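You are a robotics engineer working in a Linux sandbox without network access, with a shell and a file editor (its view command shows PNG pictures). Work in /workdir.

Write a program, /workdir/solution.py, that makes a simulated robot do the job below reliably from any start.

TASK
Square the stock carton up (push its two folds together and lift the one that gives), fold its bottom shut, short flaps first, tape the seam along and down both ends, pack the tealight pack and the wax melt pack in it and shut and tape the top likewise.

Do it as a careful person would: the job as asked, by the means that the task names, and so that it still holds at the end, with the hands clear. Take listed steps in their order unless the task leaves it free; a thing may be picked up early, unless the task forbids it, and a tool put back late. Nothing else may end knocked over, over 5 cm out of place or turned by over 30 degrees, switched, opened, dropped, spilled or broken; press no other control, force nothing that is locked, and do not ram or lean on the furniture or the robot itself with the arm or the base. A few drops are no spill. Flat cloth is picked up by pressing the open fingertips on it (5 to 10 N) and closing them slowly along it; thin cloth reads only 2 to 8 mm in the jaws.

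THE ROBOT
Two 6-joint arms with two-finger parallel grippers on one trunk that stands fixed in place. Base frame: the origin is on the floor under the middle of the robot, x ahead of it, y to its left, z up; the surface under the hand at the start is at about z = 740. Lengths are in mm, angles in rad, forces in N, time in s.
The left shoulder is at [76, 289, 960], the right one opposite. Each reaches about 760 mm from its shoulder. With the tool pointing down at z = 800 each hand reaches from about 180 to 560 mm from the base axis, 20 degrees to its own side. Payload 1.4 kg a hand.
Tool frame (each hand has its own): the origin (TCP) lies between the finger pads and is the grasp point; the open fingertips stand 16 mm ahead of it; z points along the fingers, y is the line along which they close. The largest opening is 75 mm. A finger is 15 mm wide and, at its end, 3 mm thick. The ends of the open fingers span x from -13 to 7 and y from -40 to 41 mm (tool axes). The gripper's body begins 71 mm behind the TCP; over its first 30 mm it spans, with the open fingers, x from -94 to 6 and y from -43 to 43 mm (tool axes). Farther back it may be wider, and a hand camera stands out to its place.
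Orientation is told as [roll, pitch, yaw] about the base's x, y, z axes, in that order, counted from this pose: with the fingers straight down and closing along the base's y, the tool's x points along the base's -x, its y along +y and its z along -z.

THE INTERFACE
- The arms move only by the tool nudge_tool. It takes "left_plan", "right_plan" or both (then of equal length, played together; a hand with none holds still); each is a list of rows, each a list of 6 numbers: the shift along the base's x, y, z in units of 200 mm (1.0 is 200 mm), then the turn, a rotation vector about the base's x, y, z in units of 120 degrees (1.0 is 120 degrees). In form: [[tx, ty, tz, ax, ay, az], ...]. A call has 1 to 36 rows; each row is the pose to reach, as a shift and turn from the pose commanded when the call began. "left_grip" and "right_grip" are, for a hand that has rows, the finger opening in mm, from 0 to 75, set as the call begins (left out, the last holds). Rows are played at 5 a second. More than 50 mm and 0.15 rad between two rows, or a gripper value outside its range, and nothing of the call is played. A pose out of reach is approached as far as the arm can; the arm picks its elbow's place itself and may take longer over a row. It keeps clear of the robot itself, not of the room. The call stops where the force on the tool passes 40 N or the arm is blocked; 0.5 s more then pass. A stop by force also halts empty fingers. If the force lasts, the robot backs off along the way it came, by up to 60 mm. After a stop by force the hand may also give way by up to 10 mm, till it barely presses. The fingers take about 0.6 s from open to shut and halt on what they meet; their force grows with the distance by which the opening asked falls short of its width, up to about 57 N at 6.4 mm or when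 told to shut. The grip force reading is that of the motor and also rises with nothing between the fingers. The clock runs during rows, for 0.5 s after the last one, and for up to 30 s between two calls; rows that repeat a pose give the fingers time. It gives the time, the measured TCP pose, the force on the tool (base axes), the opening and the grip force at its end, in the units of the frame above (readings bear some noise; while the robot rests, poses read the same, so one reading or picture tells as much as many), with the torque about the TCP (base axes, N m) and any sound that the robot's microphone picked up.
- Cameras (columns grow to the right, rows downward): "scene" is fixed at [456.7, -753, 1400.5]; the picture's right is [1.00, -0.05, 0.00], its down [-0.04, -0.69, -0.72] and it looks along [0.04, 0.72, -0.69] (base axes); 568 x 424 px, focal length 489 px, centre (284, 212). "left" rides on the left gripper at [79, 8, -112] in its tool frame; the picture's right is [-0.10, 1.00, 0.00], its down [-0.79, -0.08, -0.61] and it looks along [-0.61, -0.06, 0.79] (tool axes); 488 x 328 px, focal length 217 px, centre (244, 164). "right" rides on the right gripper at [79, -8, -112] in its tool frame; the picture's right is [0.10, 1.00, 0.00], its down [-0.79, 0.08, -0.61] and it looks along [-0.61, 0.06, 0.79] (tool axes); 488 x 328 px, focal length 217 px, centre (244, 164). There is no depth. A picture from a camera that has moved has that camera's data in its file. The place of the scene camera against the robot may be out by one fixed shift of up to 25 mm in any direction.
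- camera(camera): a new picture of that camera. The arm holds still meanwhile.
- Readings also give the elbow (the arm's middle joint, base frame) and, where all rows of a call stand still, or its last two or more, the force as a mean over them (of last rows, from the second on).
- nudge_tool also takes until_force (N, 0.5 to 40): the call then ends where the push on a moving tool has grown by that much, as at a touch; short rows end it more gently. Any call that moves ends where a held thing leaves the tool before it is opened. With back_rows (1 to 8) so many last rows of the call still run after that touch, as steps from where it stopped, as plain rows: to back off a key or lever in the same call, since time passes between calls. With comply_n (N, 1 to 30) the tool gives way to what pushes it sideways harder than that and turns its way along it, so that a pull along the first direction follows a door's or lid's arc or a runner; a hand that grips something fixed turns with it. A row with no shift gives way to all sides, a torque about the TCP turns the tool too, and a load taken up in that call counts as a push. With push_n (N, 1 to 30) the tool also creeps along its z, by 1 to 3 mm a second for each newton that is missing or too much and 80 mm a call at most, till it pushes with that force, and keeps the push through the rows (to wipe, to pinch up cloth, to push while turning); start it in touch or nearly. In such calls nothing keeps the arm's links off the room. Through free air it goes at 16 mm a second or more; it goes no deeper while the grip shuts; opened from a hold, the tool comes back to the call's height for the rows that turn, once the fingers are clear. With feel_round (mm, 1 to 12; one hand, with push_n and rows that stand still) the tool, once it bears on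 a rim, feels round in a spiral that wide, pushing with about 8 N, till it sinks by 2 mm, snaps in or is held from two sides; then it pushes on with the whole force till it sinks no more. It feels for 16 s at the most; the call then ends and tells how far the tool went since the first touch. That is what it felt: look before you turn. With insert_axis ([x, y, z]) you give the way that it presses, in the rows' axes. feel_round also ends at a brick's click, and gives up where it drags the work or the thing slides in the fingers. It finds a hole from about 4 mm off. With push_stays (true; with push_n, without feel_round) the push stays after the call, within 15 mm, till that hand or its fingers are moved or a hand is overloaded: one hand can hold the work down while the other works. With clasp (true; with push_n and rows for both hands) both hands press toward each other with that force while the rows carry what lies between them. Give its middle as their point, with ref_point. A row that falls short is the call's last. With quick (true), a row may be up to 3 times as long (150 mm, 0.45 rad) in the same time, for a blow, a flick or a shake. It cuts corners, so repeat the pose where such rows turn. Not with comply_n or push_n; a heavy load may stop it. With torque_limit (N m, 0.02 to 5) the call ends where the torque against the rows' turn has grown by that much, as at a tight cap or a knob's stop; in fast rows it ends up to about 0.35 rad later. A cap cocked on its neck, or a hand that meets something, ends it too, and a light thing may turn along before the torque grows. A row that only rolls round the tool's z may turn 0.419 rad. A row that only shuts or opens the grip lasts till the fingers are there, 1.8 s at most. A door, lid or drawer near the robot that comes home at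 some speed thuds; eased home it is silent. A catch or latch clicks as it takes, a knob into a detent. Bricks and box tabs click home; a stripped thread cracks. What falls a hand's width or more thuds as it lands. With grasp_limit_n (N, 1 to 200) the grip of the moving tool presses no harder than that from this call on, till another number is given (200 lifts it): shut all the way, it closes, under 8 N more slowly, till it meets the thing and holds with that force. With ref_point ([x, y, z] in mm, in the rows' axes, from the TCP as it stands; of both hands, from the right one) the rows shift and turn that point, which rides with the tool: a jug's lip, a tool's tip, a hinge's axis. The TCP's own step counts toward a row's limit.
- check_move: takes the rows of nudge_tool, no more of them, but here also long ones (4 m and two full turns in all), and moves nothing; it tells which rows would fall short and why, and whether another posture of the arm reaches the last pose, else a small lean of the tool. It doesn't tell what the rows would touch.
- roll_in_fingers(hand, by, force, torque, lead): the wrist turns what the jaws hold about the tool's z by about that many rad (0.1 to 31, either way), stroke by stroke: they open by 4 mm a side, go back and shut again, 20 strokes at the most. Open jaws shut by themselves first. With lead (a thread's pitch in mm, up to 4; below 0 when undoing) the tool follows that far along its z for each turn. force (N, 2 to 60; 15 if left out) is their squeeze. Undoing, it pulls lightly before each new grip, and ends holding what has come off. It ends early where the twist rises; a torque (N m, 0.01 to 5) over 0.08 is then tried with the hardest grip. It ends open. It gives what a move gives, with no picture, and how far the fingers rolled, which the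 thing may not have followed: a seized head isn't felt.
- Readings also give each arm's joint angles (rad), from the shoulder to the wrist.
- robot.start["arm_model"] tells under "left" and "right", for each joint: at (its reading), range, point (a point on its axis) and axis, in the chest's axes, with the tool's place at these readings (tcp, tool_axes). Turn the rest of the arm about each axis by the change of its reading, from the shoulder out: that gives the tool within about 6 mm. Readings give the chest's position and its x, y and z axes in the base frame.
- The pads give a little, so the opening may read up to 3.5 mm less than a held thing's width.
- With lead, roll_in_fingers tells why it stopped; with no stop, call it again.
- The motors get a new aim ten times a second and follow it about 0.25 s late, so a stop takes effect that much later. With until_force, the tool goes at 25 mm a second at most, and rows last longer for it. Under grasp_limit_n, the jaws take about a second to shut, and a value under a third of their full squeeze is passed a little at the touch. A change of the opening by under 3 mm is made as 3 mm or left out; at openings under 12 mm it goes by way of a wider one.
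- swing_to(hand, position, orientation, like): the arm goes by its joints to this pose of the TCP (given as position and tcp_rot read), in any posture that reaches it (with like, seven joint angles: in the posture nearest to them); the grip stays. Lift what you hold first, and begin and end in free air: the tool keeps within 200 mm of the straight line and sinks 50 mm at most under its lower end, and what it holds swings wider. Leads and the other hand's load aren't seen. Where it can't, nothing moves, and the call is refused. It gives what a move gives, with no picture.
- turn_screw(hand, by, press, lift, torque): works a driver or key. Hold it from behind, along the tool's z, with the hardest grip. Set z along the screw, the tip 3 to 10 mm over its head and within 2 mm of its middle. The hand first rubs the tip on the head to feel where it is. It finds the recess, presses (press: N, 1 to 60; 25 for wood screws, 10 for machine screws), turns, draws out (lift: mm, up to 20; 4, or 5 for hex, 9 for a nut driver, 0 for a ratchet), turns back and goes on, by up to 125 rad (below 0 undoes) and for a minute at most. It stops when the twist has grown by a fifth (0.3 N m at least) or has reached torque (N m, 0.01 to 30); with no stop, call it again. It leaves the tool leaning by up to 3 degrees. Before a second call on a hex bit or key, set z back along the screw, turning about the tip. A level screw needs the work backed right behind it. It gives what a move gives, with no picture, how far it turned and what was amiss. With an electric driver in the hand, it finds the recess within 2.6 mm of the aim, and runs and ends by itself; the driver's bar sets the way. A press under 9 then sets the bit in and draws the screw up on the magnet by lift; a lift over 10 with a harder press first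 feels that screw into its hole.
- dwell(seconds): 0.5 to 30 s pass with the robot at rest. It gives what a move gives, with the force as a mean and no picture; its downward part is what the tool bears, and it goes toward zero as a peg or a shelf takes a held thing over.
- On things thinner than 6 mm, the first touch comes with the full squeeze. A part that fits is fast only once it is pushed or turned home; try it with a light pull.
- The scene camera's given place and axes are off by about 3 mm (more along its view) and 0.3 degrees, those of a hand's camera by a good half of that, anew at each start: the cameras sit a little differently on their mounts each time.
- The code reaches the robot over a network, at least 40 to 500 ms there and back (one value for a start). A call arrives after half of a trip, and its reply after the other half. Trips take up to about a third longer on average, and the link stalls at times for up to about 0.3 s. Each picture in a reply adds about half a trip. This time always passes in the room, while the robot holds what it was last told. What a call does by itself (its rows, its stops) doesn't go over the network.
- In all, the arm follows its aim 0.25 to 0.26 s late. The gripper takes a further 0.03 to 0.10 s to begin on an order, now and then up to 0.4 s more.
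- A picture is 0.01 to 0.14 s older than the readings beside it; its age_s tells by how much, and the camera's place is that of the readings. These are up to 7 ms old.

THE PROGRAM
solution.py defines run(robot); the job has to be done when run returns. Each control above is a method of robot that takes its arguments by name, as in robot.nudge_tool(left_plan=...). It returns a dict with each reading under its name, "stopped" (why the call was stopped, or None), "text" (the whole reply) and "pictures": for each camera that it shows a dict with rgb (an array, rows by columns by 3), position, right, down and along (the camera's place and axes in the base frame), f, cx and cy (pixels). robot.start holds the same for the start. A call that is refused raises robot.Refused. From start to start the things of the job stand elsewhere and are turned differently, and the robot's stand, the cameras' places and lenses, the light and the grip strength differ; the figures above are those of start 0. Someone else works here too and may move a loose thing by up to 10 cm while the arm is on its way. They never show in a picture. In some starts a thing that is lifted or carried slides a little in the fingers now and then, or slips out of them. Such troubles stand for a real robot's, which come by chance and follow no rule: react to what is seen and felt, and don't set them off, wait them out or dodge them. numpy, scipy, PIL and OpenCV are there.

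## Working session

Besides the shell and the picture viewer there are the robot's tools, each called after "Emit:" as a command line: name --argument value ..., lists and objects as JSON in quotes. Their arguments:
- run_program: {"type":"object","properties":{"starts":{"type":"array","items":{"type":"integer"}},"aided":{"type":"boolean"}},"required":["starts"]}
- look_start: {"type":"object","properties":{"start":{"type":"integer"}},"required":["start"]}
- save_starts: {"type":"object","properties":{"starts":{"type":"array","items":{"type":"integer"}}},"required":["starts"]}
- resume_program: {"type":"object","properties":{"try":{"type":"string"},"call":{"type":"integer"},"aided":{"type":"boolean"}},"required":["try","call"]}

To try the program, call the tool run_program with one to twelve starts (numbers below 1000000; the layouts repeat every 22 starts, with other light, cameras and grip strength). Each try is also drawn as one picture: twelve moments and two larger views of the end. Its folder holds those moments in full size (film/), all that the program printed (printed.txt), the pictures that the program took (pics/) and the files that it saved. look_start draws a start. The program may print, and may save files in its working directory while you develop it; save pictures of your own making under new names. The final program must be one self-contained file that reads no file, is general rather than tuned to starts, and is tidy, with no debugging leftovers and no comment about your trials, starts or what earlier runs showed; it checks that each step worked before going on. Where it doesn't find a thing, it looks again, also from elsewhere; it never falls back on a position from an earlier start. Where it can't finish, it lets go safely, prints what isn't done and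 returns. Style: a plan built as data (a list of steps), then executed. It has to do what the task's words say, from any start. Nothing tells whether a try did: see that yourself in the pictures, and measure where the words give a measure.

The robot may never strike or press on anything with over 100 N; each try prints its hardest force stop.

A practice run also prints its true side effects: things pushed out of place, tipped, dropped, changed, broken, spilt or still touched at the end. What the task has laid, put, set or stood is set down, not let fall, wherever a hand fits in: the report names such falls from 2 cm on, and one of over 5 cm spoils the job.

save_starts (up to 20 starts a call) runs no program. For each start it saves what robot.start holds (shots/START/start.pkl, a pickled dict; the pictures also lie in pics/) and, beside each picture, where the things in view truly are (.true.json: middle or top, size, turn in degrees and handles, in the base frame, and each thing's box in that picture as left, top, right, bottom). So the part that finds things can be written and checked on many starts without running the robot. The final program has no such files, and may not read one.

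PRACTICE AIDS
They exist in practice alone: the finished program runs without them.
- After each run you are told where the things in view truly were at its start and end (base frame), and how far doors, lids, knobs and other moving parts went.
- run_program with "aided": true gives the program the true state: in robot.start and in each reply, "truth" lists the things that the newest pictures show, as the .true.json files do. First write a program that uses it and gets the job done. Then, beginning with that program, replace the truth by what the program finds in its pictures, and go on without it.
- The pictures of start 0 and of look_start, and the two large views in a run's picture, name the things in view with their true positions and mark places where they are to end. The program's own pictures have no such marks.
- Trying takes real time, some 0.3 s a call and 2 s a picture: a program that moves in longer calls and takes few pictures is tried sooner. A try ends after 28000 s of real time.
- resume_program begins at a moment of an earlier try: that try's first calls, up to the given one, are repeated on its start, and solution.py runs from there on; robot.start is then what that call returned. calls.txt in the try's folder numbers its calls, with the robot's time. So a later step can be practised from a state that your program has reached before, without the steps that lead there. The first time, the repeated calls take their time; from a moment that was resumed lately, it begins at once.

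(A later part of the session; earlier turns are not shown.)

Emit:
resume_program --try "065_start8" --call 248 --aided true

```text
start 8: the program ran to its end; ended at 642 s after 97 calls; force stops 0; side effects: none; picture: runs/066_start8/film.png
truly, at the start (base frame, mm): stock carton middle [404.0, -184.0, 742.0], turned -83.0 degrees; tealight pack middle [505.0, 80.0, 760.0], turned -163.0 degrees; stock carton inside top [360.0, -189.0, 823.0], turned -83.0 degrees; wax melt pack middle [364.0, 87.0, 758.0], turned 104.0 degrees; stock carton front bottom flap middle [314.0, -195.0, 742.0], turned to 0.0 degrees (shut 90.0, open 0.0); stock carton left bottom flap middle [314.0, -165.0, 748.0], turned to 0.0 degrees (shut 90.0, open 0.0); stock carton back bottom flap middle [334.0, -354.0, 751.0], turned to 0.0 degrees (shut 90.0, open 0.0); stock carton left wall middle [400.0, -154.0, 748.0], turned to 2.0 degrees (shut 90.0, open 0.0); stock carton back wall middle [425.0, -342.0, 751.0], turned to 178.0 degrees (shut 90.0, open 0.0); stock carton left top flap middle [487.0, -143.0, 748.0], turned to 0.0 degrees (shut 90.0, open 0.0); stock carton front top flap middle [495.0, -172.0, 742.0], turned to 0.0 degrees (shut 90.0, open 0.0); stock carton back top flap middle [515.0, -331.0, 751.0], turned to 0.0 degrees (shut 90.0, open 0.0); blue tape gun middle [452.0, -541.0, 769.0], turned 10.0 degrees
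truly, at the end (base frame, mm): stock carton middle [502.0, 381.0, 792.0], turned -9.0 degrees; tealight pack middle [480.0, 331.0, 767.0], turned -167.0 degrees; stock carton inside top [490.0, 300.0, 748.0], turned -9.0 degrees; wax melt pack middle [395.0, 443.0, 758.0], turned -163.0 degrees; stock carton left top flap middle [376.0, 317.0, 879.0], turned to -10.2 degrees (shut 90.0, open 0.0); stock carton back top flap middle [484.0, 217.0, 884.0], turned to -1.5 degrees (shut 90.0, open 0.0); stock carton left wall middle [383.0, 316.0, 792.0], turned to 87.6 degrees (shut 90.0, open 0.0); stock carton front top flap middle [503.0, 382.0, 884.0], turned to -0.8 degrees (shut 90.0, open 0.0); stock carton back wall middle [484.0, 218.0, 792.0], turned to 92.4 degrees (shut 90.0, open 0.0); stock carton left bottom flap middle [423.0, 312.0, 746.0], turned to 90.0 degrees (shut 90.0, open 0.0); stock carton right top flap middle [610.0, 283.0, 879.0], turned to -8.0 degrees (shut 90.0, open 0.0); stock carton back bottom flap middle [491.0, 259.0, 742.0], turned to 90.3 degrees (shut 90.0, open 0.0); stock carton front bottom flap middle [496.0, 341.0, 742.0], turned to 90.2 degrees (shut 90.0, open 0.0); stock carton right wall middle [604.0, 283.0, 792.0], turned to 87.6 degrees (shut 90.0, open 0.0); stock carton right bottom flap middle [564.0, 288.0, 746.0], turned to 90.0 degrees (shut 90.0, open 0.0); blue tape gun middle [444.0, -541.0, 769.0], turned 6.0 degrees
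truly, parts that move: stock carton front bottom flap turns from 90 (shut) to 0 (open) degrees: 0 at the start, -1.5 to 90.4 on the way, 90.2 at the end; stock carton left bottom flap turns from 90 (shut) to 0 (open) degrees: 0 at the start, -1.5 to 161.1 on the way, 90 at the end; stock carton back bottom flap turns from 90 (shut) to 0 (open) degrees: 0 at the start, 0 to 90.5 on the way, 90.3 at the end; stock carton left wall turns from 90 (shut) to 0 (open) degrees: 2 at the start, 2 to 135 on the way, 87.6 at the end; stock carton back wall turns from 90 (shut) to 0 (open) degrees: 178 at the start, 45 to 178 on the way, 92.4 at the end; stock carton left top flap turns from 90 (shut) to 0 (open) degrees: 0 at the start, -17.9 to 4.8 on the way, -10.2 at the end; stock carton front top flap turns from 90 (shut) to 0 (open) degrees: 0 at the start, -1.3 to 3 on the way, -0.8 at the end; stock carton back top flap turns from 90 (shut) to 0 (open) degrees: 0 at the start, -1.5 to 4.3 on the way, -1.5 at the end
Could not pack the tealight pack: stopped in row 14 (left hand): the held thing left the tool; the commanded pose is now the measured one
Could not pack the tealight pack: the carton has been moved
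Could not pack the tealight pack: the tealight pack is not to be seen
Not done: pack the tealight pack; pack the wax melt pack; fold the top's short flaps; fold the top's long flaps; tape the top; put the tape gun back
```

```bash
cd /workdir && ls runs | tail -12 && cat runs/066_start8/out.txt 2>/dev/null | cut -c1-220 | head -120; ls runs/066_start8
```

```text
061_start9
062_start9
063_start9
064_start0
064_start9
065_start1
065_start2
065_start5
065_start6
065_start7
065_start8
066_start8
== 12 pack the tealight pack call 248 t470 real 440 cpu 1
  . put_in:1388 c249 t473 |R(329,-300,1010) e(-1,-0,-0) F(4,0,4) w39.5/0 box(463,95)-4 a88 -12/-12/1/1 
  . see_pack:949 c250 t476 |L(318,359,957) e(-0,-0,-1) F(1,-0,2) w39.5/0 
 tealight pack #0 q0.77 (398,329,-3) TRUE (405,330,760) -180.0 tilt 0
  . take_pack:994 c252 t479 |L(409,328,845) e(1,-0,-0) F(1,0,2) w74.5/0 
 tealight pack #1 q1.00 (400,328,-1) TRUE (405,330,760) -180.0 tilt 0
  . take_pack:1003 c254 t481 |L(410,328,775) e(0,-0,-0) F(1,0,2) w74.5/0 
  . take_pack:1005 c255 t484 |L(409,328,774) e(-1,-0,-1) F(-0,1,2) w44.8/23 
  . take_pack:1010 c256 t486 |L(409,328,819) e(-1,-1,-5) F(-1,1,-4) w44.8/24 
  . put_in:1404 c257 t490 |L(469,323,962) e(0,0,0) F(-4,-0,-1) w0.0/31 box(463,95)-4 a88 -12/-12/1/1 stopped in row 14 (left hand): the held thing left the tool; the commanded pose is now the measured one
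PRINT Could not pack the tealight pack: stopped in row 14 (left hand): the held thing left the tool; the commanded pose is now the measured one
  . back_off:1546 c258 t491 |L(471,323,962) e(2,-0,1) F(-6,0,-1) w14.8/0 
  . back_off:1547 c259 t493 |L(464,333,1081) e(1,-0,1) F(-3,-0,-5) w14.8/0 
  . back_off:1546 c260 t494 |R(328,-301,1009) e(-0,-1,-0) F(2,1,1) w54.7/0 
  . back_off:1547 c261 t496 |R(310,-302,1128) e(-0,-3,2) F(-2,0,-5) w54.7/0 
  . see_carton:930 c262 t499 |L(352,229,1007) e(1,-2,-1) F(4,0,3) w14.8/0 |R(350,-46,1008) e(-0,1,1) F(-6,-4,-4) w54.7/0 
 carton #3 see_ q0.93 (454,91,794) yaw -5 skew -3 (-11,-11,4,4) TRUE (463,95,793) yaw -4 up (0,-0,100) a 88 top -12/-12/1/1 bot 94/91/90/90
== 12 pack the tealight pack call 266 t500 real 462 cpu 1
  . put_in:1388 c267 t504 |R(330,-300,1010) e(0,-0,0) F(2,1,3) w54.7/0 box(463,95)-4 a88 -12/-12/1/1 
  . see_pack:949 c268 t506 |L(317,358,958) e(1,-0,-0) F(-0,-1,1) w14.8/0 
 tealight pack #4 q0.91 (463,315,-86) TRUE (471,317,760) 95.0 tilt 0
  . clasp:1220 c270 t509 |L(458,265,925) e(-2,1,-1) F(-4,0,-0) w0.0/44 |R(431,-81,926) e(-2,-0,-1) F(-4,-2,-0) w0.0/44 
 carton #6 conf q0.89 (449,90,794) yaw -4 skew -3 (-11,-12,4,-1) TRUE (463,95,793) yaw -4 up (0,-0,100) a 88 top -12/-12/1/1 bot 94/91/90/90
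  . clasp:1222 c273 t511 |L(459,220,819) e(1,1,2) F(1,2,2) w0.0/44 |R(440,-35,819) e(2,1,2) F(-6,-4,3) w0.0/44 
  . clasp:1223 c274 t513 |L(456,213,819) e(14,34,-8) F(4,11,2) w0.0/43 |R(441,-28,822) e(0,-36,-23) F(-6,-12,-0) w0.0/44 
  . turn_to:1238 c275 t517 |L(449,47,822) e(9,37,-19) F(-2,12,1) w0.0/44 |R(445,-193,821) e(11,-29,-9) F(0,-6,-1) w0.0/44 
  . turn_to:1240 c276 t519 |L(442,77,813) e(-2,1,-4) F(1,-1,-2) w0.0/44 |R(441,-216,817) e(-3,-1,-0) F(-3,1,0) w0.0/44 
  . turn_to:1241 c277 t520 |L(402,104,915) e(1,1,-1) F(3,0,-1) w0.0/44 |R(403,-242,916) e(1,0,0) F(4,0,1) w0.0/44 
  . see_carton:930 c278 t523 |L(348,68,1007) e(1,-1,-0) F(-4,3,-4) w0.0/44 |R(349,-209,1008) e(2,0,0) F(-1,-1,-3) w0.0/44 
 carton #8 see_ q0.87 (454,-71,794) yaw -1 skew -3 (-10,-10,4,3) TRUE (463,-67,793) yaw -1 up (0,-0,100) a 88 top -10/-12/1/1 bot 94/90/90/90
  . take_pack:994 c281 t528 |L(462,315,836) e(-1,0,-1) F(2,-1,2) w74.9/0 
 tealight pack #9 q1.00 (464,314,-85) TRUE (471,317,760) 95.0 tilt 0
  . take_pack:1003 c283 t530 |L(464,315,767) e(0,1,0) F(1,-0,3) w74.9/0 
  . take_pack:1005 c284 t533 |L(463,316,765) e(-1,2,-2) F(-1,-1,1) w44.8/24 
  . take_pack:1010 c285 t534 |L(466,316,813) e(-1,0,-4) F(-0,1,-4) w44.8/24 
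  . lower_pack:1015 c286 t538 |L(400,331,811) e(-1,0,-5) F(5,1,-2) w44.8/24 
  . lower_pack:1016 c287 t540 |L(400,331,765) e(0,1,-1) F(1,0,1) w44.8/24 
  . lower_pack:1017 c288 t541 |L(400,331,765) e(-0,1,-1) F(-0,-0,2) w74.9/0 
  . lower_pack:1019 c289 t542 |L(400,331,837) e(0,1,-0) F(4,1,-3) w74.9/0 
 tealight pack #10 q1.00 (402,330,0) TRUE (407,331,760) -179.0 tilt 0
  . clasp:1220 c291 t545 |L(450,103,925) e(-0,0,-1) F(6,-1,0) w0.0/38 |R(441,-243,926) e(-1,-0,-1) F(-0,-1,3) w0.0/43 
 carton #12 conf q0.93 (452,-73,794) yaw -1 skew -3 (-11,-10,4,-1) TRUE (463,-67,793) yaw -1 up (0,-0,100) a 88 top -10/-12/1/1 bot 94/90/90/90
  . clasp:1222 c294 t547 |L(453,57,817) e(2,-0,0) F(-5,2,-0) w0.0/39 |R(444,-199,817) e(-1,0,0) F(-2,-1,3) w0.0/44 
  . clasp:1223 c295 t549 |L(453,49,821) e(8,35,-19) F(-5,11,2) w0.0/38 |R(442,-191,819) e(6,-31,-12) F(1,-9,2) w0.0/44 
  . turn_to:1238 c296 t553 |L(441,208,819) e(7,29,-10) F(0,7,-1) w0.0/39 |R(452,-33,822) e(12,-39,-20) F(-3,-11,2) w0.0/44 
  . turn_to:1240 c297 t555 |L(443,230,818) e(-1,-0,1) F(-0,-1,-1) w0.0/39 |R(442,-61,814) e(-2,-1,-3) F(6,2,-2) w0.0/43 
  . turn_to:1241 c298 t556 |L(402,258,915) e(0,0,-1) F(2,-0,-2) w0.0/39 |R(403,-88,916) e(1,-0,-0) F(4,1,-1) w0.0/44 
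  . see_carton:930 c299 t559 |L(348,224,1008) e(1,0,0) F(-0,1,-2) w0.0/39 |R(349,-53,1008) e(1,1,0) F(-6,-5,-6) w0.0/44 
 carton #14 see_ q0.91 (451,88,794) yaw 4 skew -2 (-9,-7,3,3) TRUE (460,91,793) yaw 5 up (0,-0,100) a 88 top -8/-12/1/1 bot 93/90/90/90
  . take_pack:994 c302 t564 |L(412,331,845) e(-0,1,-0) F(-0,0,2) w74.9/0 
 tealight pack #15 q1.00 (402,331,0) TRUE (407,331,760) -179.0 tilt 0
  . take_pack:1003 c304 t566 |L(412,332,775) e(0,1,0) F(0,0,2) w74.9/0 
  . take_pack:1005 c305 t569 |L(412,332,774) e(-0,1,-1) F(-0,0,1) w44.1/26 
  . take_pack:1010 c306 t570 |L(409,332,821) e(-4,1,-3) F(3,0,-4) w44.1/26 
  . put_in:1404 c307 t576 |L(450,99,969) e(-2,2,-4) F(-11,7,-7) w44.1/26 box(459,65)1 a88 -8/-9/1/1 
 carton #16 conf q0.80 (451,60,794) yaw 0 skew -3 (-9,-16,1,2) TRUE (459,65,793) yaw 1 up (0,0,100) a 88 top -8/-9/1/1 bot 93/90/90/90
PRINT Could not pack the tealight pack: the carton has been moved
  . lower_pack:1015 c309 t580 |L(415,329,828) e(2,-2,4) F(6,-1,0) w44.1/26 
  . lower_pack:1016 c310 t582 |L(413,330,797) e(1,-1,23) F(0,-0,14) w44.1/26 
  . lower_pack:1017 c311 t584 |L(409,327,801) e(-3,-4,27) F(-0,0,1) w74.9/0 
  . lower_pack:1019 c312 t586 |L(412,329,844) e(0,-1,-1) F(5,-1,-2) w74.9/0 
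  . back_off:1546 c313 t587 |R(348,-53,1008) e(-0,0,0) F(-3,-3,-2) w14.8/0 
  . back_off:1547 c314 t589 |R(337,-68,1125) e(1,0,1) F(-4,-2,-7) w14.8/0 
  . see_carton:930 c315 t592 |L(349,227,1006) e(1,0,-2) F(2,0,0) w74.9/0 |R(348,-53,1007) e(-1,-1,-0) F(-1,-1,1) w14.8/0 
 carton #18 see_ q0.89 (486,296,794) yaw 81 skew -3 (-9,-7,-2,1) TRUE (493,300,793) yaw 81 up (0,-0,100) a 88 top -8/-10/-1/-2 bot 90/90/90/90
== 12 pack the tealight pack call 317 t592 real 548 cpu 3
  . put_in:1388 c318 t595 |R(330,-300,1011) e(0,-0,1) F(3,1,1) w14.8/0 box(493,300)81 a88 -8/-10/-1/-2 
  . see_pack:949 c319 t598 |L(319,360,958) e(0,0,-0) F(1,-1,2) w74.9/0 
 tealight pack #19 q0.32 (565,380,-89) TRUE (480,331,767) -167.0 tilt 0
  . see_pack:949 c321 t600 |L(300,469,973) e(1,-0,0) F(-2,-4,-1) w74.9/0 
 tealight pack #20 q0.02 (387,324,-0) TRUE (480,331,767) -167.0 tilt 0
  . see_pack:949 c323 t603 |L(273,437,931) e(-0,0,-1) F(2,-0,0) w74.9/0 
 tealight pack #21 q0.04 (398,308,-22) TRUE (480,331,767) -167.0 tilt 0
  !! reach see_pack:949 left -0.18 [[-0.64, 0.39, 1.44, 1.44, 1.19, -2.24]]
  . see_pack:949 c325 t607 |L(366,495,956) e(-8,-1,-0) F(-5,-4,-2) w74.9/0 
 tealight pack #22 q0.03 (398,308,-22) TRUE (480,331,767) -167.0 tilt 0
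PRINT Could not pack the tealight pack: the tealight pack is not to be seen
  . back_off:1546 c327 t610 |L(367,495,956) e(1,0,1) F(-4,-2,-1) w74.9/0 
  !! reach back_off:1547 left -0.52 [[-0.69, 0.6, 0.63, 2.05, 1.2, -2.1]]
  . back_off:1547 c328 t611 |L(450,589,1094) e(90,75,22) F(-7,-8,-8) w74.9/0 
  . back_off:1546 c329 t613 |R(330,-302,1010) e(-0,-1,-0) F(1,1,0) w30.0/0 
  . back_off:1547 c330 t614 |R(311,-301,1127) e(0,-1,1) F(0,-1,-2) w30.0/0 
  !! reach see_carton:930 left -0.39 [[-0.64, 0.54, 0.78, 1.93, 1.2, -1.95]]
  . see_carton:930 c331 t618 |L(384,435,1007) e(0,0,-1) F(6,5,4) w74.9/0 |R(382,155,1005) e(0,1,-0) F(-9,-12,-6) w30.0/0 
 carton #24 see_ q0.86 (484,300,794) yaw 80 skew -3 (-9,-5,-0,2) TRUE (493,300,793) yaw 81 up (0,-0,100) a 88 top -8/-10/-1/-2 bot 90/90/90/90
  . take_gun:1059 c334 t624 |R(391,-557,860) e(-1,0,-2) F(3,-3,0) w60.0/0 
 gun #25 q0.77 (418,-503,49) TRUE (430,-496,769) 50.0 tilt 0
  . take_gun:1069 c336 t627 |R(393,-556,761) e(-1,-0,-1) F(-0,-1,1) w60.0/0 
  . take_gun:1071 c337 t629 |R(393,-555,759) e(-1,1,-3) F(-1,-1,2) w21.7/57 
  . take_gun:1074 c338 t630 |R(395,-557,796) e(-8,-1,-12) F(-0,0,-7) w21.7/56 
  . lay_gun:1085 c339 t633 |R(386,-575,810) e(-15,5,-16) F(5,-5,-5) w21.7/57 
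 slip #26 (1,-4,7) q0.54 TRUE centre (15,5,1) handle (-78,-13,2) tilt 1
  . lay_gun:1088 c341 t635 |R(373,-572,759) e(-12,2,-4) F(-0,0,4) w21.7/57 
  . lay_gun:1089 c342 t637 |R(380,-576,760) e(-5,-1,-3) F(-2,2,1) w59.7/0 
  . lay_gun:1091 c343 t638 |R(384,-578,865) e(-1,-3,-0) F(0,1,-3) w59.7/0 
 gun #27 q0.72 (431,-548,6) TRUE (444,-541,769) 6.0 tilt 0
PRINT Not done: pack the tealight pack; pack the wax melt pack; fold the top's short flaps; fold the top's long flaps; tape the top; put the tape gun back
  . clear_hands:1552 c345 t642 |L(330,300,1010) e(0,0,-0) F(4,1,4) w74.9/0 |R(329,-301,1010) e(-1,-1,-0) F(2,0,0) w59.7/0 
== end call 345 real 585
calls.txt
film
film.png
log.pkl
out.txt
pics
printed.txt
solution.py
states.pkl
```

```bash
cd /workdir && wc -l src/*.py && cat src/f_job.py src/g_carton.py
```

```text
  182 src/a_geo.py
  181 src/b_see.py
  193 src/c_things.py
  149 src/d_arms.py
  141 src/e_poses.py
  268 src/f_job.py
  302 src/g_carton.py
  136 src/h_tape.py
   48 src/i_plan.py
   14 src/y_truth.py
  124 src/z_dev.py
 1738 total


# ---------------------------------------------------------------- the job

# Camera offsets from what is watched (x, y, z, roll), given for the left hand.
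LOOKOUTS = [(-170, 230, 290, 0), (-230, 170, 240, 20), (-40, 280, 270, -10)]
SURVEY = [{LEFT: ((520, 130), (-220, 150, 340, 0)), RIGHT: ((480, -330), (-200, 170, 340, 0))},
          {LEFT: ((480, -120), (-70, 330, 290, -20)), RIGHT: ((500, -520), (-190, -40, 330, 30))},
          {LEFT: ((540, 60), (-260, 130, 260, 50)), RIGHT: ((480, -180), (-70, 330, 290, -20))},
          {LEFT: ((480, -60), (-190, 230, 330, -30)), RIGHT: ((480, -250), (-230, 200, 250, 50))}]
FLAT_PLACE, PACKING_PLACE = vec(520, -120, TABLE), (450, 85)
BOTTOM_PLACE, TOP_PLACE = (475, -75, 56), (476, -32, 58)   # x, y and yaw at which both arms reach along the seam
PACK_GRIP, CLASP, HOLD_DOWN = 28.0, 9.0, 22.0
TOP_PRESS, WALL_PRESS, MOST_WALL_PRESS = 10.0, 7.5, 10.0
LONG_FOLD = [(12, 4.5), (24, 6.5), (40, 6.5), (58, 6.5), (75, 7.5), (90, 10)]   # angle, force
FOLDED = 36.0   # long flaps that have sprung back no farther than this reach under the open fingertips


class Job:
    """What is known of the things on the table, and how they are found and carried."""

    def __init__(self, robot):
        self.arms = Arms(robot)
        self.packs = {"tealight": Pack("tealight pack", YELLOW, (125, 46, 40)),
                      "wax melt": Pack("wax melt pack", TEAL, (95, 54, 36))}
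        self.carton = self.gun = self.gun_home = self.edge = self.set_down = None
        self.slip = np.zeros(3)

    def attempt(self, action, *arguments):
        """Gives what went wrong, or None."""
        try:
            action(*arguments)
        except (Trouble, self.arms.robot.Refused) as trouble:
            return str(trouble)
        return None

    def watch(self, target, offset, hands=HANDS, **options):
        self.arms.travel({hand: lookout(hand, target, offset) for hand in hands}, **options)
        self.arms.regain()
        return self.arms.look(*hands)

    def survey(self):
        """Finds everything on the table, and from the same pictures how the arms and cameras are off."""
        self.arms.travel({hand: within_reach(hand, raised(self.arms.aim[hand], 30)) for hand in HANDS})
        self.arms.regain()
        self.arms.calibration, views = {hand: np.zeros(9) for hand in HANDS}, []
        for spots in SURVEY:
            self.arms.travel({hand: lookout(hand, vec(*spot, TABLE), offset) for hand, (spot, offset) in spots.items()},
                             grip=75, hold=1)
            views += self.arms.look(*HANDS)

        def recalibrate(corrections):
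            for hand, correction in zip(HANDS, corrections.reshape(2, 9)):
                self.arms.calibration[hand] = correction
            for view in views:
                view.place(self.arms.calibration[view.hand])

        flat, firm = Carton([0, 0, 0, FLAT, *OPEN], False, OPEN), [1] * 5
        values, agreement = locate(views, flat.model, [None, *flat.values[1:]], vec(30, 30, 15, *firm), calibrate=True)
        require(agreement > GOOD_FIT, "the flat carton is not to be seen")
        recalibrate(values[8:])
        flat = Carton(values[:8], False, OPEN)
        flat = max(flat, flat.changed(yaw=wrap(flat.yaw + 180)), key=lambda carton: slot_darkness(views, carton))
        tealight, wax = self.packs.values()
        require(tealight.find(views) and wax.find(views), "a pack is not to be seen")
        self.gun = None
        require(self.find_gun(views), "the tape gun is not to be seen")

        def everything(v):
            return flat.model(v[:8]) + tealight.model(v[8:11]) + wax.model(v[11:14]) + gun_model(v[14:17])

        recalibrate(np.zeros(18))
        guess, spread = np.r_[flat.values, tealight.values, wax.values, self.gun], vec(9, 9, 3, *firm, *[9, 9, 3] * 3)
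        values = fit(views, everything, guess, spread, calibrate=True)[0]
        recalibrate(values[17:])
        self.carton, self.edge = Carton(values[:8], False, OPEN), find_table_edge(views)
        tealight.values, wax.values, self.gun = values[8:17].reshape(3, 3)
        self.gun_home = None

    def see_carton(self, *expected, lookouts=LOOKOUTS):
        """Looks from both sides, and from elsewhere if need be, for the carton in one of these states."""
        expected, views = expected or (self.carton,), []
        for offset in lookouts:
            views += self.watch(expected[0].centre, offset)
            for state in expected:
                carton, agreement = find_carton(views, state)
                if agreement > GOOD_FIT:
                    self.carton = carton
                    return views
        raise Trouble("the carton is not to be seen as it should be")

    def confirm_carton(self, *hands):
        """A last look, just before the hands touch it, that the carton is still where it was."""
        carton, agreement = find_carton(self.arms.look(*hands or HANDS), self.carton)
        shift = norm(level(carton.centre - self.carton.centre)) + 2 * abs(wrap(carton.yaw - self.carton.yaw, 180))
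        require(shift < 25 or agreement < GOOD_FIT, "the carton has been moved")

    # ------------------------------------------------------------ the packs

    def see_pack(self, pack):
        views = []
        for offset in [(-170, 60, 300, 0)] + LOOKOUTS:
            views += self.watch(pack.centre, offset, [LEFT])
            if pack.find(views):
                return
        raise Trouble(f"the {pack.name} is not to be seen")

    def pull_nearer(self, pack):
        """Draws a pack that is out of reach in by its near end; one that lies crosswise is raked in on a curve."""
        arms, out = self.arms, unit(level(pack.centre - BASE[LEFT]))
        slant = wrap(pack.values[2] - heading(out), 180)
        axis, toward = rot(Z, slant) @ out, rot(Z, slant - np.clip(slant, -12, 12)) @ out
        end = level(pack.centre) - pack.size[0] / 2 * axis + (TABLE + 27) * Z
        pose, goal = reaching(end + 16 * axis, toward), reaching(end - 85 * out, out)
        if pose and goal:
            arms.travel({LEFT: within_reach(LEFT, moved(pose, 70 * Z - 60 * toward))}, grip=75)
            arms.go({LEFT: [moved(pose, -45 * toward), pose]}, step=15, hold=1)
            arms.grip([LEFT], 0, PACK_GRIP, hold=5)
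            arms.go({LEFT: goal}, step=15, may_slip=True)
            arms.grip([LEFT], 75)
            arms.go({LEFT: moved(goal, 70 * Z - 40 * out)})
            pack.values = vec(*(end + (pack.size[0] / 2 - 101) * out)[:2], heading(out))
        else:
            turn = -1 if -70 < slant < 0 else 1
            axis = axis * turn * np.copysign(1, slant)
            corner = level(pack.centre) - pack.size[0] / 2 * axis + pack.size[1] / 2 * turn * np.cross(axis, Z)
            path = [raking(corner + 15 * out - 25 * turn * np.cross(Z, out) + (TABLE + 17) * Z, turn)]
            require(path[0], f"the {pack.name} is out of reach")
            path.append(moved(path[0], 25 * turn * np.cross(Z, out)))
            for _ in range(7):
                p, R = path[-1]
                path.append(raking(p + 16 * R[:, 2] + 24 * R[:, 0], turn) or path[-1])
            arms.travel({LEFT: moved(path[0], 70 * Z - 20 * out)}, grip=0)
            arms.go({LEFT: path[0]}, step=20, hold=1)
            arms.go({LEFT: path[1:] + [moved(path[-1], 60 * Z - 15 * path[-1][1][:, 0])]}, step=12)
            pack.values = pack.values + level(path[-1][0] - path[1][0])
        self.see_pack(pack)

    def take_pack(self, pack, height, shift=0.0):
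        """Grasps a pack with the TCP at this height and lifts it; gives the grasp as (point, axis, lean)."""
        arms = self.arms
        for _ in range(6):
            grasp = pack_grasp(pack, height, shift)
            if grasp is None:
                self.pull_nearer(pack)
                continue
            pose, before = holding_pack(*grasp), pack.centre
            arms.travel({LEFT: [within_reach(LEFT, raised(pose, 150)), raised(pose, 70)]}, grip=75, hold=1)
            if not pack.find(arms.look(LEFT)):
                self.see_pack(pack)
            elif norm(pack.centre - before) < 15 and pack_grasp(pack, height, shift):
                break
        else:
            raise Trouble(f"the {pack.name} can't be reached")
        point, axis, lean = pack_grasp(pack, height, shift)
        pose = holding_pack(point, axis, lean)
        arms.go({LEFT: [raised(pose, 45), pose]}, step=20, hold=1)
        arms.settle(LEFT, pose)
        arms.grip([LEFT], 0, PACK_GRIP, hold=5)
        self.set_down = lambda: self.lower_pack(pack, point, axis, lean)
        if abs(arms.opening(LEFT) - pack.size[2]) < 3:
            pack.tip_over()
        require(abs(arms.opening(LEFT) - pack.size[1]) < 7, f"the {pack.name} is not in the fingers")
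        arms.go({LEFT: pushing(LEFT, raised(pose, 45), 2 * Z)}, step=15)
        return point, axis, lean

    def lower_pack(self, pack, point, axis, lean):
        pose = holding_pack(point, axis, lean)
        self.arms.travel({LEFT: pushing(LEFT, raised(pose, 45), 2 * Z)})
        self.arms.go({LEFT: raised(pose, -1)}, step=12, hold=1)
        self.arms.grip([LEFT], 75)
        self.set_down = None
        self.arms.go({LEFT: raised(pose, 70)})

    def set_aside(self, pack):
        """Lays a pack at the left, clear of the carton's way and within easy reach."""
        slots = [vec(max(self.edge + 85, 400), y, TABLE) for y in (420, 330)]
        if min(norm(level(pack.centre - slot)) for slot in slots) < 25 and abs(pack.axis @ X) > 0.95:
            return
        other = next(other for other in self.packs.values() if other is not pack)
        slot = max(slots, key=lambda slot: min(55, *(other.distance(slot + a * X) for a in (-60, 0, 60))))
        point, axis, lean = self.take_pack(pack, TABLE + 27)
        self.lower_pack(pack, slot - (point - pack.centre) @ axis * X + 27 * Z, -X, lean)
        pack.values = vec(*slot[:2], 0)
        if not pack.find(self.arms.look(LEFT)):
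            self.see_pack(pack)
        require(norm(level(pack.centre - slot)) < 25, f"the {pack.name} is not where it was laid")

    def set_packs_aside(self):
        for pack in sorted(self.packs.values(), key=lambda pack: norm(level(pack.centre - BASE[LEFT]))):
            self.set_aside(pack)

    # ------------------------------------------------------------ the tape gun

    def find_gun(self, views):
        values, agreement = locate(views, gun_model, [None] * 3 if self.gun is None else self.gun, vec(30, 30, 15), 360, 15)
        if agreement > 0.55:
            self.gun = values
        return agreement > 0.55

    def see_gun(self):
        views = []
        for offset in [(-170, -30, 300, 0)] + LOOKOUTS:
            views += self.watch(gun_lying(self.gun)[0], offset, [RIGHT])
            if self.find_gun(views):
                return
        raise Trouble("the tape gun is not to be seen")

    def take_gun(self, lean):
        arms = self.arms
        for _ in range(4):
            before = self.gun
            arms.travel({RIGHT: within_reach(RIGHT, raised(holding_gun(gun_lying(before), lean), 100))}, grip=60, hold=1)
            if not self.find_gun(arms.look(RIGHT)):
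                self.see_gun()
            elif norm(self.gun[:2] - before[:2]) < 15:
                break
        else:
            raise Trouble("the tape gun doesn't stay put")
        place, gun = self.gun, gun_lying(self.gun)
        pose = holding_gun(gun, lean)
        require(room(RIGHT, pose) > 0, "the tape gun can't be taken where it lies")
        arms.go({RIGHT: [raised(pose, 50), pose]}, step=20, hold=1)
        arms.settle(RIGHT, pose)
        arms.grip([RIGHT], 0)
        self.set_down = lambda: self.lay_gun(place, lean)
        require(abs(arms.opening(RIGHT) - HANDLE_WIDTH) < 5, "the tape gun is not in the fingers")
        arms.go({RIGHT: bearing_gun(raised(gun, 35 if lean else 90), lean)}, step=15)

    def see_slip(self, lean):
        """Sees how far the gun has slid and sagged in the fingers."""
        views = self.arms.look(RIGHT)
        held = gun_in_hand(views[0].pose, lean)
        fits = [fit(views, lambda slip: gun_parts(slipped(held, slip)), vec(0, 0, sag), vec(6, 4, 10)) for sag in (0, 14, 28)]
        slip, agreement = max(fits, key=lambda result: result[1])
        self.slip = slip * (agreement > 0.5)

    def lay_gun(self, place, lean):
        self.arms.travel({RIGHT: bearing_gun(raised(gun_lying(place), 50 if lean else 110), lean)}, step=30)
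        self.see_slip(lean)
        gun = slipped(gun_lying(place), -self.slip * (abs(self.slip[2]) > 6))
        self.arms.go({RIGHT: [bearing_gun(raised(gun, 12), lean), raised(holding_gun(gun, lean), -2)]}, step=12, hold=1)
        self.arms.grip([RIGHT], 60)
        self.gun, self.set_down = np.array(place), None
        self.arms.go({RIGHT: within_reach(RIGHT, raised(holding_gun(gun, lean), 100))})
        if not self.find_gun(self.arms.look(RIGHT)):
            self.see_gun()

    def shift_gun(self, place):
        def off():
            return norm(self.gun[:2] - place[:2]) + 2 * abs(wrap(self.gun[2] - place[2]))

        if off() > 25:
            ends = gun_lying(self.gun), gun_lying(place)
            lean = next((a for a in (20, 30) if room(RIGHT, *(raised(holding_gun(g, a), 40) for g in ends)) > 0.15), 40)
            self.take_gun(lean)
            if self.gun_home is None:
                self.gun_home = self.gun
            self.lay_gun(place, lean)
            require(off() < 35, "the tape gun is not where it was laid")

    def ready_gun(self):
        """Turns the gun so that the hand can take it the way round that taping needs."""
        self.shift_gun(vec(max(420, self.edge + 80), -500, 50))

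    def return_gun(self):
        if self.gun_home is not None:
            self.shift_gun(self.gun_home)

    # ------------------------------------------------------------ squaring up and turning

    def slide_flat(self):
        """Slides the flat carton under two fingertips until it lies straight before the robot."""
        for _ in range(6):
            self.see_carton()
            centre, yaw, goal = level(self.carton.centre) + TABLE * Z, wrap(self.carton.yaw), FLAT_PLACE.copy()
            if abs(yaw) < 5 and norm(centre - goal) < 22:
                return
            turn = -np.clip(yaw, -50, 50)
            if abs(yaw) > 50:
                goal[0] = min(goal[0], self.edge + 245)
            lead = np.clip(0.4 * (goal - centre)[1], 0, 60) * (abs(yaw) < 45) * self.carton.along

            def tip(hand, share, height, force=0.0):
                offset = rot(Z, turn * share) @ (lead + rot(Z, -turn / 2) @ (100 * SIDE[hand] * Y))
                return pressing(hand, centre + (goal - centre) * share + offset + height * Z, force)
< truncated lines 299-333 >
...xed - 15 * right - 2 * Z, stop), RIGHT: lifter(fold(first) + 18 * right - 2 * Z, 0)}, step=15)
        if not first:
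            for stages in ([(0, 5), (0, 12)], [(6, 18), (12, 27)]):
                arms.go(squeezing(stages), step=10, hold=1)
        stages = [(25, 16), (40, 11), (60, 8), (80, 7), (100, 7), (115, 8), (128, 9), (138, 10)]
        arms.go(squeezing([(angle, force) for angle, force in stages if angle > first]), step=10, hold=5)
        paths = squeezing([(120, 4), (100, 0)])
        paths[LEFT][1:] = [tip_at(fixed - out * right + up * Z, stop) for out, up in ((30, 10), (70, 40), (70, 120))]
        paths[RIGHT] += [lifter(fold(80) + 25 * right + 5 * Z, 0), lifter(fold(80) + 70 * right - 40 * away + 40 * Z, 0)]
        arms.go(paths, step=15)
        self.see_carton(*[carton.changed(place=fixed + (HALF_LONG + HALF_WIDE * sin(skew)) * right, skew=skew)
                          for skew in (2, 45, FLAT)])
        require(abs(self.carton.skew) < 12, "the carton is not square")

    def stand_up(self, x, y):
        """Pinches both short flaps of the lying carton and rolls it till it stands with them on top."""
        arms, carton = self.arms, self.carton
        if carton.standing:
            return
        foot, margin = (TOP_WALL, 70) if carton.lower == SHUT else (FLAP_REACH, 98)
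        goal = vec(max(x, self.edge + margin), y, 0)
        start = level(carton.centre) + max(5, min(570, self.edge + 325) - carton.centre[0]) * carton.away

        def pinch(hand, roll, dip, reach, height=0.0, lift=0.0, centre=start):
            turn = rot(Z, -carton.yaw * roll / 90) @ rot(carton.along, roll)
            middle = centre + (goal - centre) * roll / 90 + (TABLE + SIDE_WALL * cos(roll) + foot * sin(roll) + height) * Z
            p = middle + turn @ (SIDE[hand] * (HALF_LONG + CARD_THICK / 2) * carton.along - reach * carton.away - 5 * Z)
            return pushing(hand, (p, turn @ tool(carton.away * cos(dip) - Z * sin(dip), -Z)), lift * Z)

        def shut(*hands):
            arms.grip(hands, 0)
            require(all(arms.opening(hand) > 1 for hand in hands), "a flap is not in the fingers")

        here, lift = level(carton.centre), 1.0
        arms.travel(each(pinch, 0, 50, 165, 130, centre=here), grip=50)
        self.confirm_carton()
        arms.travel(each(pinch, 0, 30, 156, 15, centre=here))
        arms.go(each(lambda hand: [pinch(hand, 0, 26, 132, centre=here), pinch(hand, 0, 17, 124)]), step=10, hold=1)
        shut(*HANDS)
        arms.go(each(lambda hand: [pinch(hand, roll, 17, 126, 8, lift) for roll in (0, 10, 20, 30, 45)]), step=15, hold=1)
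        for hand in HANDS:
            arms.grip([hand], 16)
            arms.go({hand: [pinch(hand, 45, -5, 122, 5), pinch(hand, 45, -28, 106, 4)]}, turn=0.08, hold=1)
            shut(hand)
        arms.go(each(lambda hand: [pinch(hand, roll, -28, 106, 12, lift) for roll in (50, 60, 70, 80, 90)]), step=15, hold=1)
        arms.go(each(pinch, 90, -28, 106, -2), step=8, hold=1)
        arms.grip(HANDS, 40)
        arms.go(each(lambda hand: [pinch(hand, 90, -28, 150), pinch(hand, 90, -35, 180)]))
        self.see_carton(carton.changed(place=goal, yaw=0, standing=True), carton)
        require(self.carton.standing, "the carton doesn't stand")

    def clasp(self, middle, yaw):
        """Sets a fingertip on each end wall, to both sides of a point."""
        self.arms.travel(each(clasping, middle + 110 * Z, yaw, gap=50, outward=28), grip=0)
        self.confirm_carton()
        self.arms.go(each(lambda hand: [clasping(hand, middle, yaw, gap=gap) for gap in (22, 5)]))
        self.arms.go(each(clasping, middle, yaw, CLASP), step=10)

    def turn_to(self, x, y, yaw, leeway=1):
        """Slides and turns the standing carton between two fingertips."""
        for _ in range(3):
            carton = self.carton
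            goal = vec(max(x, self.edge + 92), y, carton.centre[2])
            if abs(carton.yaw - yaw) < 6 * leeway and norm(carton.centre - goal) < 25 * leeway:
                return

            def tips(hand, share, force=0.0, gap=0.0):
                middle = carton.centre + (goal - carton.centre) * share + 10 * Z
                return clasping(hand, middle, carton.yaw + (yaw - carton.yaw) * share, force, gap)

            self.clasp(carton.centre + 10 * Z, carton.yaw)
            self.arms.go(each(lambda hand: [tips(hand, share, CLASP) for share in np.linspace(0.125, 1.03, 8)]),
                         step=12, turn=0.07, hold=1)
            self.arms.go(each(lambda hand: [tips(hand, 1), tips(hand, 1, gap=22)]), step=12)
            self.arms.go(each(clasping, goal + 110 * Z - 40 * rot(Z, yaw) @ X, yaw, gap=50, outward=32))
            self.see_carton(carton.changed(place=goal, yaw=yaw))
        require(abs(self.carton.yaw - yaw) < 10, "the carton doesn't turn")

    def lay_down(self):
        """Rolls the carton away over its far edge, clasped near its taped end, till its open end faces the robot."""
        carton = self.carton
        if not carton.standing:
            return
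        hold = vec(-SIDE_WALL - 58, 0, FLAP_REACH + 10)
        first, last = level(carton.centre) + SIDE_WALL * carton.away, vec(530 - FLAP_REACH, -60, 0)

        def tips(hand, roll, force=CLASP, gap=0.0, height=0.0):
            yaw = carton.yaw * (1 - roll / 90)
            pivot = first + (last - first) * roll / 90 + (TABLE + height + np.interp(roll, (0, 35, 90), (0, 5, -2))) * Z
            middle = pivot + rot(Z, yaw) @ rot(Y, roll) @ hold
            return clasping(hand, middle, yaw, force, gap, 22 + roll / 7, 0.5 * (force > 0))

        self.clasp(first + TABLE * Z + rot(Z, carton.yaw) @ hold, carton.yaw)
        self.arms.go(each(lambda hand: [tips(hand, roll) for roll in range(10, 91, 10)]), step=10, hold=2)
        self.arms.go(each(lambda hand: [tips(hand, 90, 0), tips(hand, 90, 0, 25), tips(hand, 90, 0, 50, 80)]), step=15)
        self.see_carton(carton.changed(last + FLAP_REACH * X, 0, flaps=OPEN, standing=False, lower=SHUT), carton)
        require(not self.carton.standing, "the carton doesn't lie down")

    # ------------------------------------------------------------ flaps

    def bend_short_flaps(self, hands, angles):
        """Pinches the upright short flaps and bends them about their creases."""
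        carton = self.carton

        def pinch(hand, angle, above=0.0):
            hinge = carton.centre + SIDE[hand] * HALF_LONG * carton.along + SHORT_HINGE * Z
            p = hinge + SIDE[hand] * CARD_THICK / 2 * carton.along + (68 + above) * Z
            R = leaning(hand, carton.along, 0, 35 if angles[0] > 0 else 25)
            return swung((p, R), hinge, rot(carton.away, SIDE[hand] * angle))

        self.arms.go({hand: pinch(hand, 0) for hand in hands}, step=15, hold=1)
        self.arms.grip(hands, 0)
        require(all(self.arms.opening(hand) > 1 for hand in hands), "a flap is not in the fingers")
        self.arms.go({hand: [pinch(hand, angle) for angle in angles] for hand in hands}, may_slip=True)
        self.arms.grip(hands, 40)
        self.arms.go({hand: pinch(hand, angles[-1] * 0.7, 42) for hand in hands})

    def above_short_flap(self, hand):
        point = self.carton.centre + SIDE[hand] * HALF_LONG * self.carton.along + (FLAP_REACH + 45) * Z
        return point, leaning(hand, self.carton.along, 0, 32)

    def push_short_flaps(self, hands, start):
        def path(hand):
            return [at_short_flap(hand, self.carton, angle, min(5.5, 1 + (angle - start) / 4.5))
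                    for angle in (*np.linspace(start, 55, 5), 70, 85, 100, 115)]

        self.arms.go({hand: path(hand) for hand in hands}, step=12, hold=1)

    def crease(self, hand):
        """Squeezes a short flap toward its wall, far enough for it to spring back to about level."""
        for angle, force, opening in [(130, 3, 55), (150, 2, 35), (165, 1, 20)]:
            self.arms.go({hand: at_short_flap(hand, self.carton, angle, force, opening=opening)},
                         step=8, hold=2, grip=opening, grasp_limit_n=22)

    def leave_short_flap(self, hand):
        carton = self.carton
        self.arms.go({hand: at_short_flap(hand, carton, 122)}, step=10, grip=75, grasp_limit_n=200)
        self.arms.go({hand: [at_short_flap(hand, carton, 90), at_short_flap(hand, carton, 60, gap=15),
                             at_short_flap(hand, carton, 0, gap=20, radius=100)]})

    def fold_bottom_short_flaps(self):
        """The open tube shears at a touch, so the first flap is bent in by a pinch, and then wedges it."""
        arms, carton = self.arms, self.carton

        def backstop(gap):
            point = on_flap(carton, carton.along, 0, -20, gap)[0]
            return tip_at(point, leaning(LEFT, carton.along, 50, 25))

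        arms.travel({LEFT: at_short_flap(LEFT, carton, 0, gap=50, opening=0, radius=105, inward=25),
                     RIGHT: self.above_short_flap(RIGHT)}, grip={LEFT: 0, RIGHT: 45})
        self.confirm_carton()
        arms.go({LEFT: [backstop(40), backstop(6)]})
        if carton.flaps[1] < 20:
            self.bend_short_flaps([RIGHT], (15, 30, 44))
        arms.go({RIGHT: at_short_flap(RIGHT, carton, 10, gap=20, radius=110)})
        arms.go({RIGHT: at_short_flap(RIGHT, carton, 15, gap=15)}, grip=75, hold=1)
        self.push_short_flaps([RIGHT], 18)
        self.crease(RIGHT)
        arms.go({LEFT: [backstop(40), at_short_flap(LEFT, carton, 0, gap=20)]}, grip=75)
        self.push_short_flaps([LEFT], 0)
        self.crease(LEFT)
        self.leave_short_flap(RIGHT)
        self.leave_short_flap(LEFT)
        self.see_carton(carton.changed(flaps=(90, 90, *carton.flaps[2:])))
        require(min(self.carton.flaps[:2]) > 70, "the short flaps are not folded in")

    def fold_top_short_flaps(self):
        """The packs keep the left flap from being creased, so it is held down till the far flap lies over it."""
        arms, carton = self.arms, self.carton
        arms.travel(each(at_short_flap, carton, -15, gap=25, radius=115), grip=75)
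        self.confirm_carton()
        arms.go(each(at_short_flap, carton, -15, gap=20))
        self.push_short_flaps(HANDS, -10)
        holding = moved(at_short_flap(LEFT, carton, 102, 4), -18 * carton.away)
        arms.go({LEFT: holding}, step=10)
        self.crease(RIGHT)
        arms.wait(20)
        self.leave_short_flap(RIGHT)
        arms.travel({RIGHT: raised(at_far_corner(carton, 10, 70), 25)}, grip=55)
        arms.go({RIGHT: [at_far_corner(carton, 0, 55), at_far_corner(carton, 0)]}, step=15, hold=1)
        arms.grip([RIGHT], 0)
        require(arms.opening(RIGHT) > 1, "the far flap is not in the fingers")
        arms.go({RIGHT: [at_far_corner(carton, angle) for angle in (15, 30, 45, 56, 66, 38)]}, step=10, turn=0.08, may_slip=True)
        arms.grip([RIGHT], 30)
        arms.go({RIGHT: at_far_corner(carton, 32, 70), LEFT: raised(holding, 105)}, step=20)
        self.see_carton(carton.changed(flaps=(88, 90, 0, 32)))
        require(min(self.carton.flaps[:2]) > 70 and self.carton.flaps[3] > 18, "the flaps don't stay folded in")

    def fold_long_flaps(self, *place):
        """One after the other, while the other hand backs the opposite wall."""
        self.turn_to(*place)
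        arms, carton = self.arms, self.carton

        def at_wall(hand, force=0.0, gap=0.0):
            return at_long_flap(hand, carton, 0, -12, force, gap)

        arms.travel(each(at_long_flap, carton, 0, 100, gap=50), grip=0)
        self.confirm_carton()
        for hand, other, rest in ((RIGHT, LEFT, carton.flaps[2]), (LEFT, RIGHT, carton.flaps[3])):
            stages = [(rest, 1)] + [(angle, min(force, (angle - rest) / 2.6)) for angle, force in LONG_FOLD if angle > rest]
            arms.go({hand: at_long_flap(hand, carton, rest, 64, gap=18), other: at_wall(other, gap=18)})
            arms.go({hand: [at_long_flap(hand, carton, angle, np.interp(angle, (45, 90), (64, 52)), force)
                            for angle, force in stages],
                     other: [at_wall(other, force * cos(angle)) for angle, force in stages]}, step=12, hold=4)
            arms.go({hand: [at_long_flap(hand, carton, 70, 50, gap=10), at_long_flap(hand, carton, 35, 70, gap=35),
                            at_long_flap(hand, carton, 0, 60, gap=30)], other: at_wall(other, gap=30)})
        arms.go(each(at_long_flap, carton, 0, 100, gap=60))
        self.see_carton(carton.changed(flaps=(90, 90, 48, 48)))
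        require(min(self.carton.flaps[2:]) > FOLDED, "the long flaps are not folded in")

    # ------------------------------------------------------------ packing

    def spread_short_flaps(self):
        self.arms.travel(each(self.above_short_flap), grip=45)
        self.confirm_carton()
        self.bend_short_flaps(HANDS, (-12, -24, -35, -18))
        self.see_carton(self.carton.changed(flaps=(-12, -12, 0, 0)))

    def put_in(self, name, aside):
        """Sets a pack on the carton's floor, this far beyond its middle and toward the left, clear of the right flap."""
        arms, pack = self.arms, self.packs[name]
        arms.travel({RIGHT: resting(RIGHT)})
        self.see_pack(pack)
        if (pack.centre - self.carton.centre) @ self.carton.along < 190 + 65 * abs(pack.axis @ self.carton.along):
            self.turn_to(PACKING_PLACE[0], -70, 0)
        self.set_aside(pack)
        self.turn_to(*PACKING_PLACE, 0, leeway=2)
        grip_height, off_middle = pack.size[2] - 5, (pack.size[0] - 95) / 3
        point, axis, lean = self.take_pack(pack, TABLE + grip_height, -off_middle)
        require(lean < 15, f"the {pack.name} is not held upright")
        carton, floor = self.carton, TABLE + 2 * CARD_THICK

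        def carrying(height, aside=0.0, along=16.0, extra=0.0, weight=2.0):
            p = level(carton.centre) + aside * carton.away + along * carton.along + (floor + grip_height + height) * Z
            pose = swung(holding_pack(p, carton.along, lean - 3 + extra), p, rot(carton.along, -aside / 3.5))
            return pushing(LEFT, within_reach(LEFT, pose), weight * Z)

        arms.travel({LEFT: [carrying(185, along=230, extra=15), carrying(185, along=10, extra=14)]}, step=30)
        self.confirm_carton(LEFT)
        arms.go({LEFT: [carrying(145, along=-off_middle, extra=5), carrying(85, along=0), carrying(50, along=10),
                        carrying(48, aside)]}, step=15)
        arms.go({LEFT: carrying(2, aside, weight=0)}, step=10, hold=1)
        arms.grip([LEFT], pack.size[1] + 10)
        self.set_down = None
        place = carton.centre + aside * carton.away + (16 + off_middle) * carton.along
        pack.values, pack.floor = vec(*place[:2], heading(carton.along)), floor
        arms.go({LEFT: [carrying(50, aside, weight=0), carrying(60, along=5, weight=0), carrying(120, along=5, weight=0),
                        carrying(175, along=20, extra=14, weight=0)]}, step=20)
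        require(pack.find(arms.look(LEFT)), f"the {pack.name} is not in the carton")
        self.see_carton()
```

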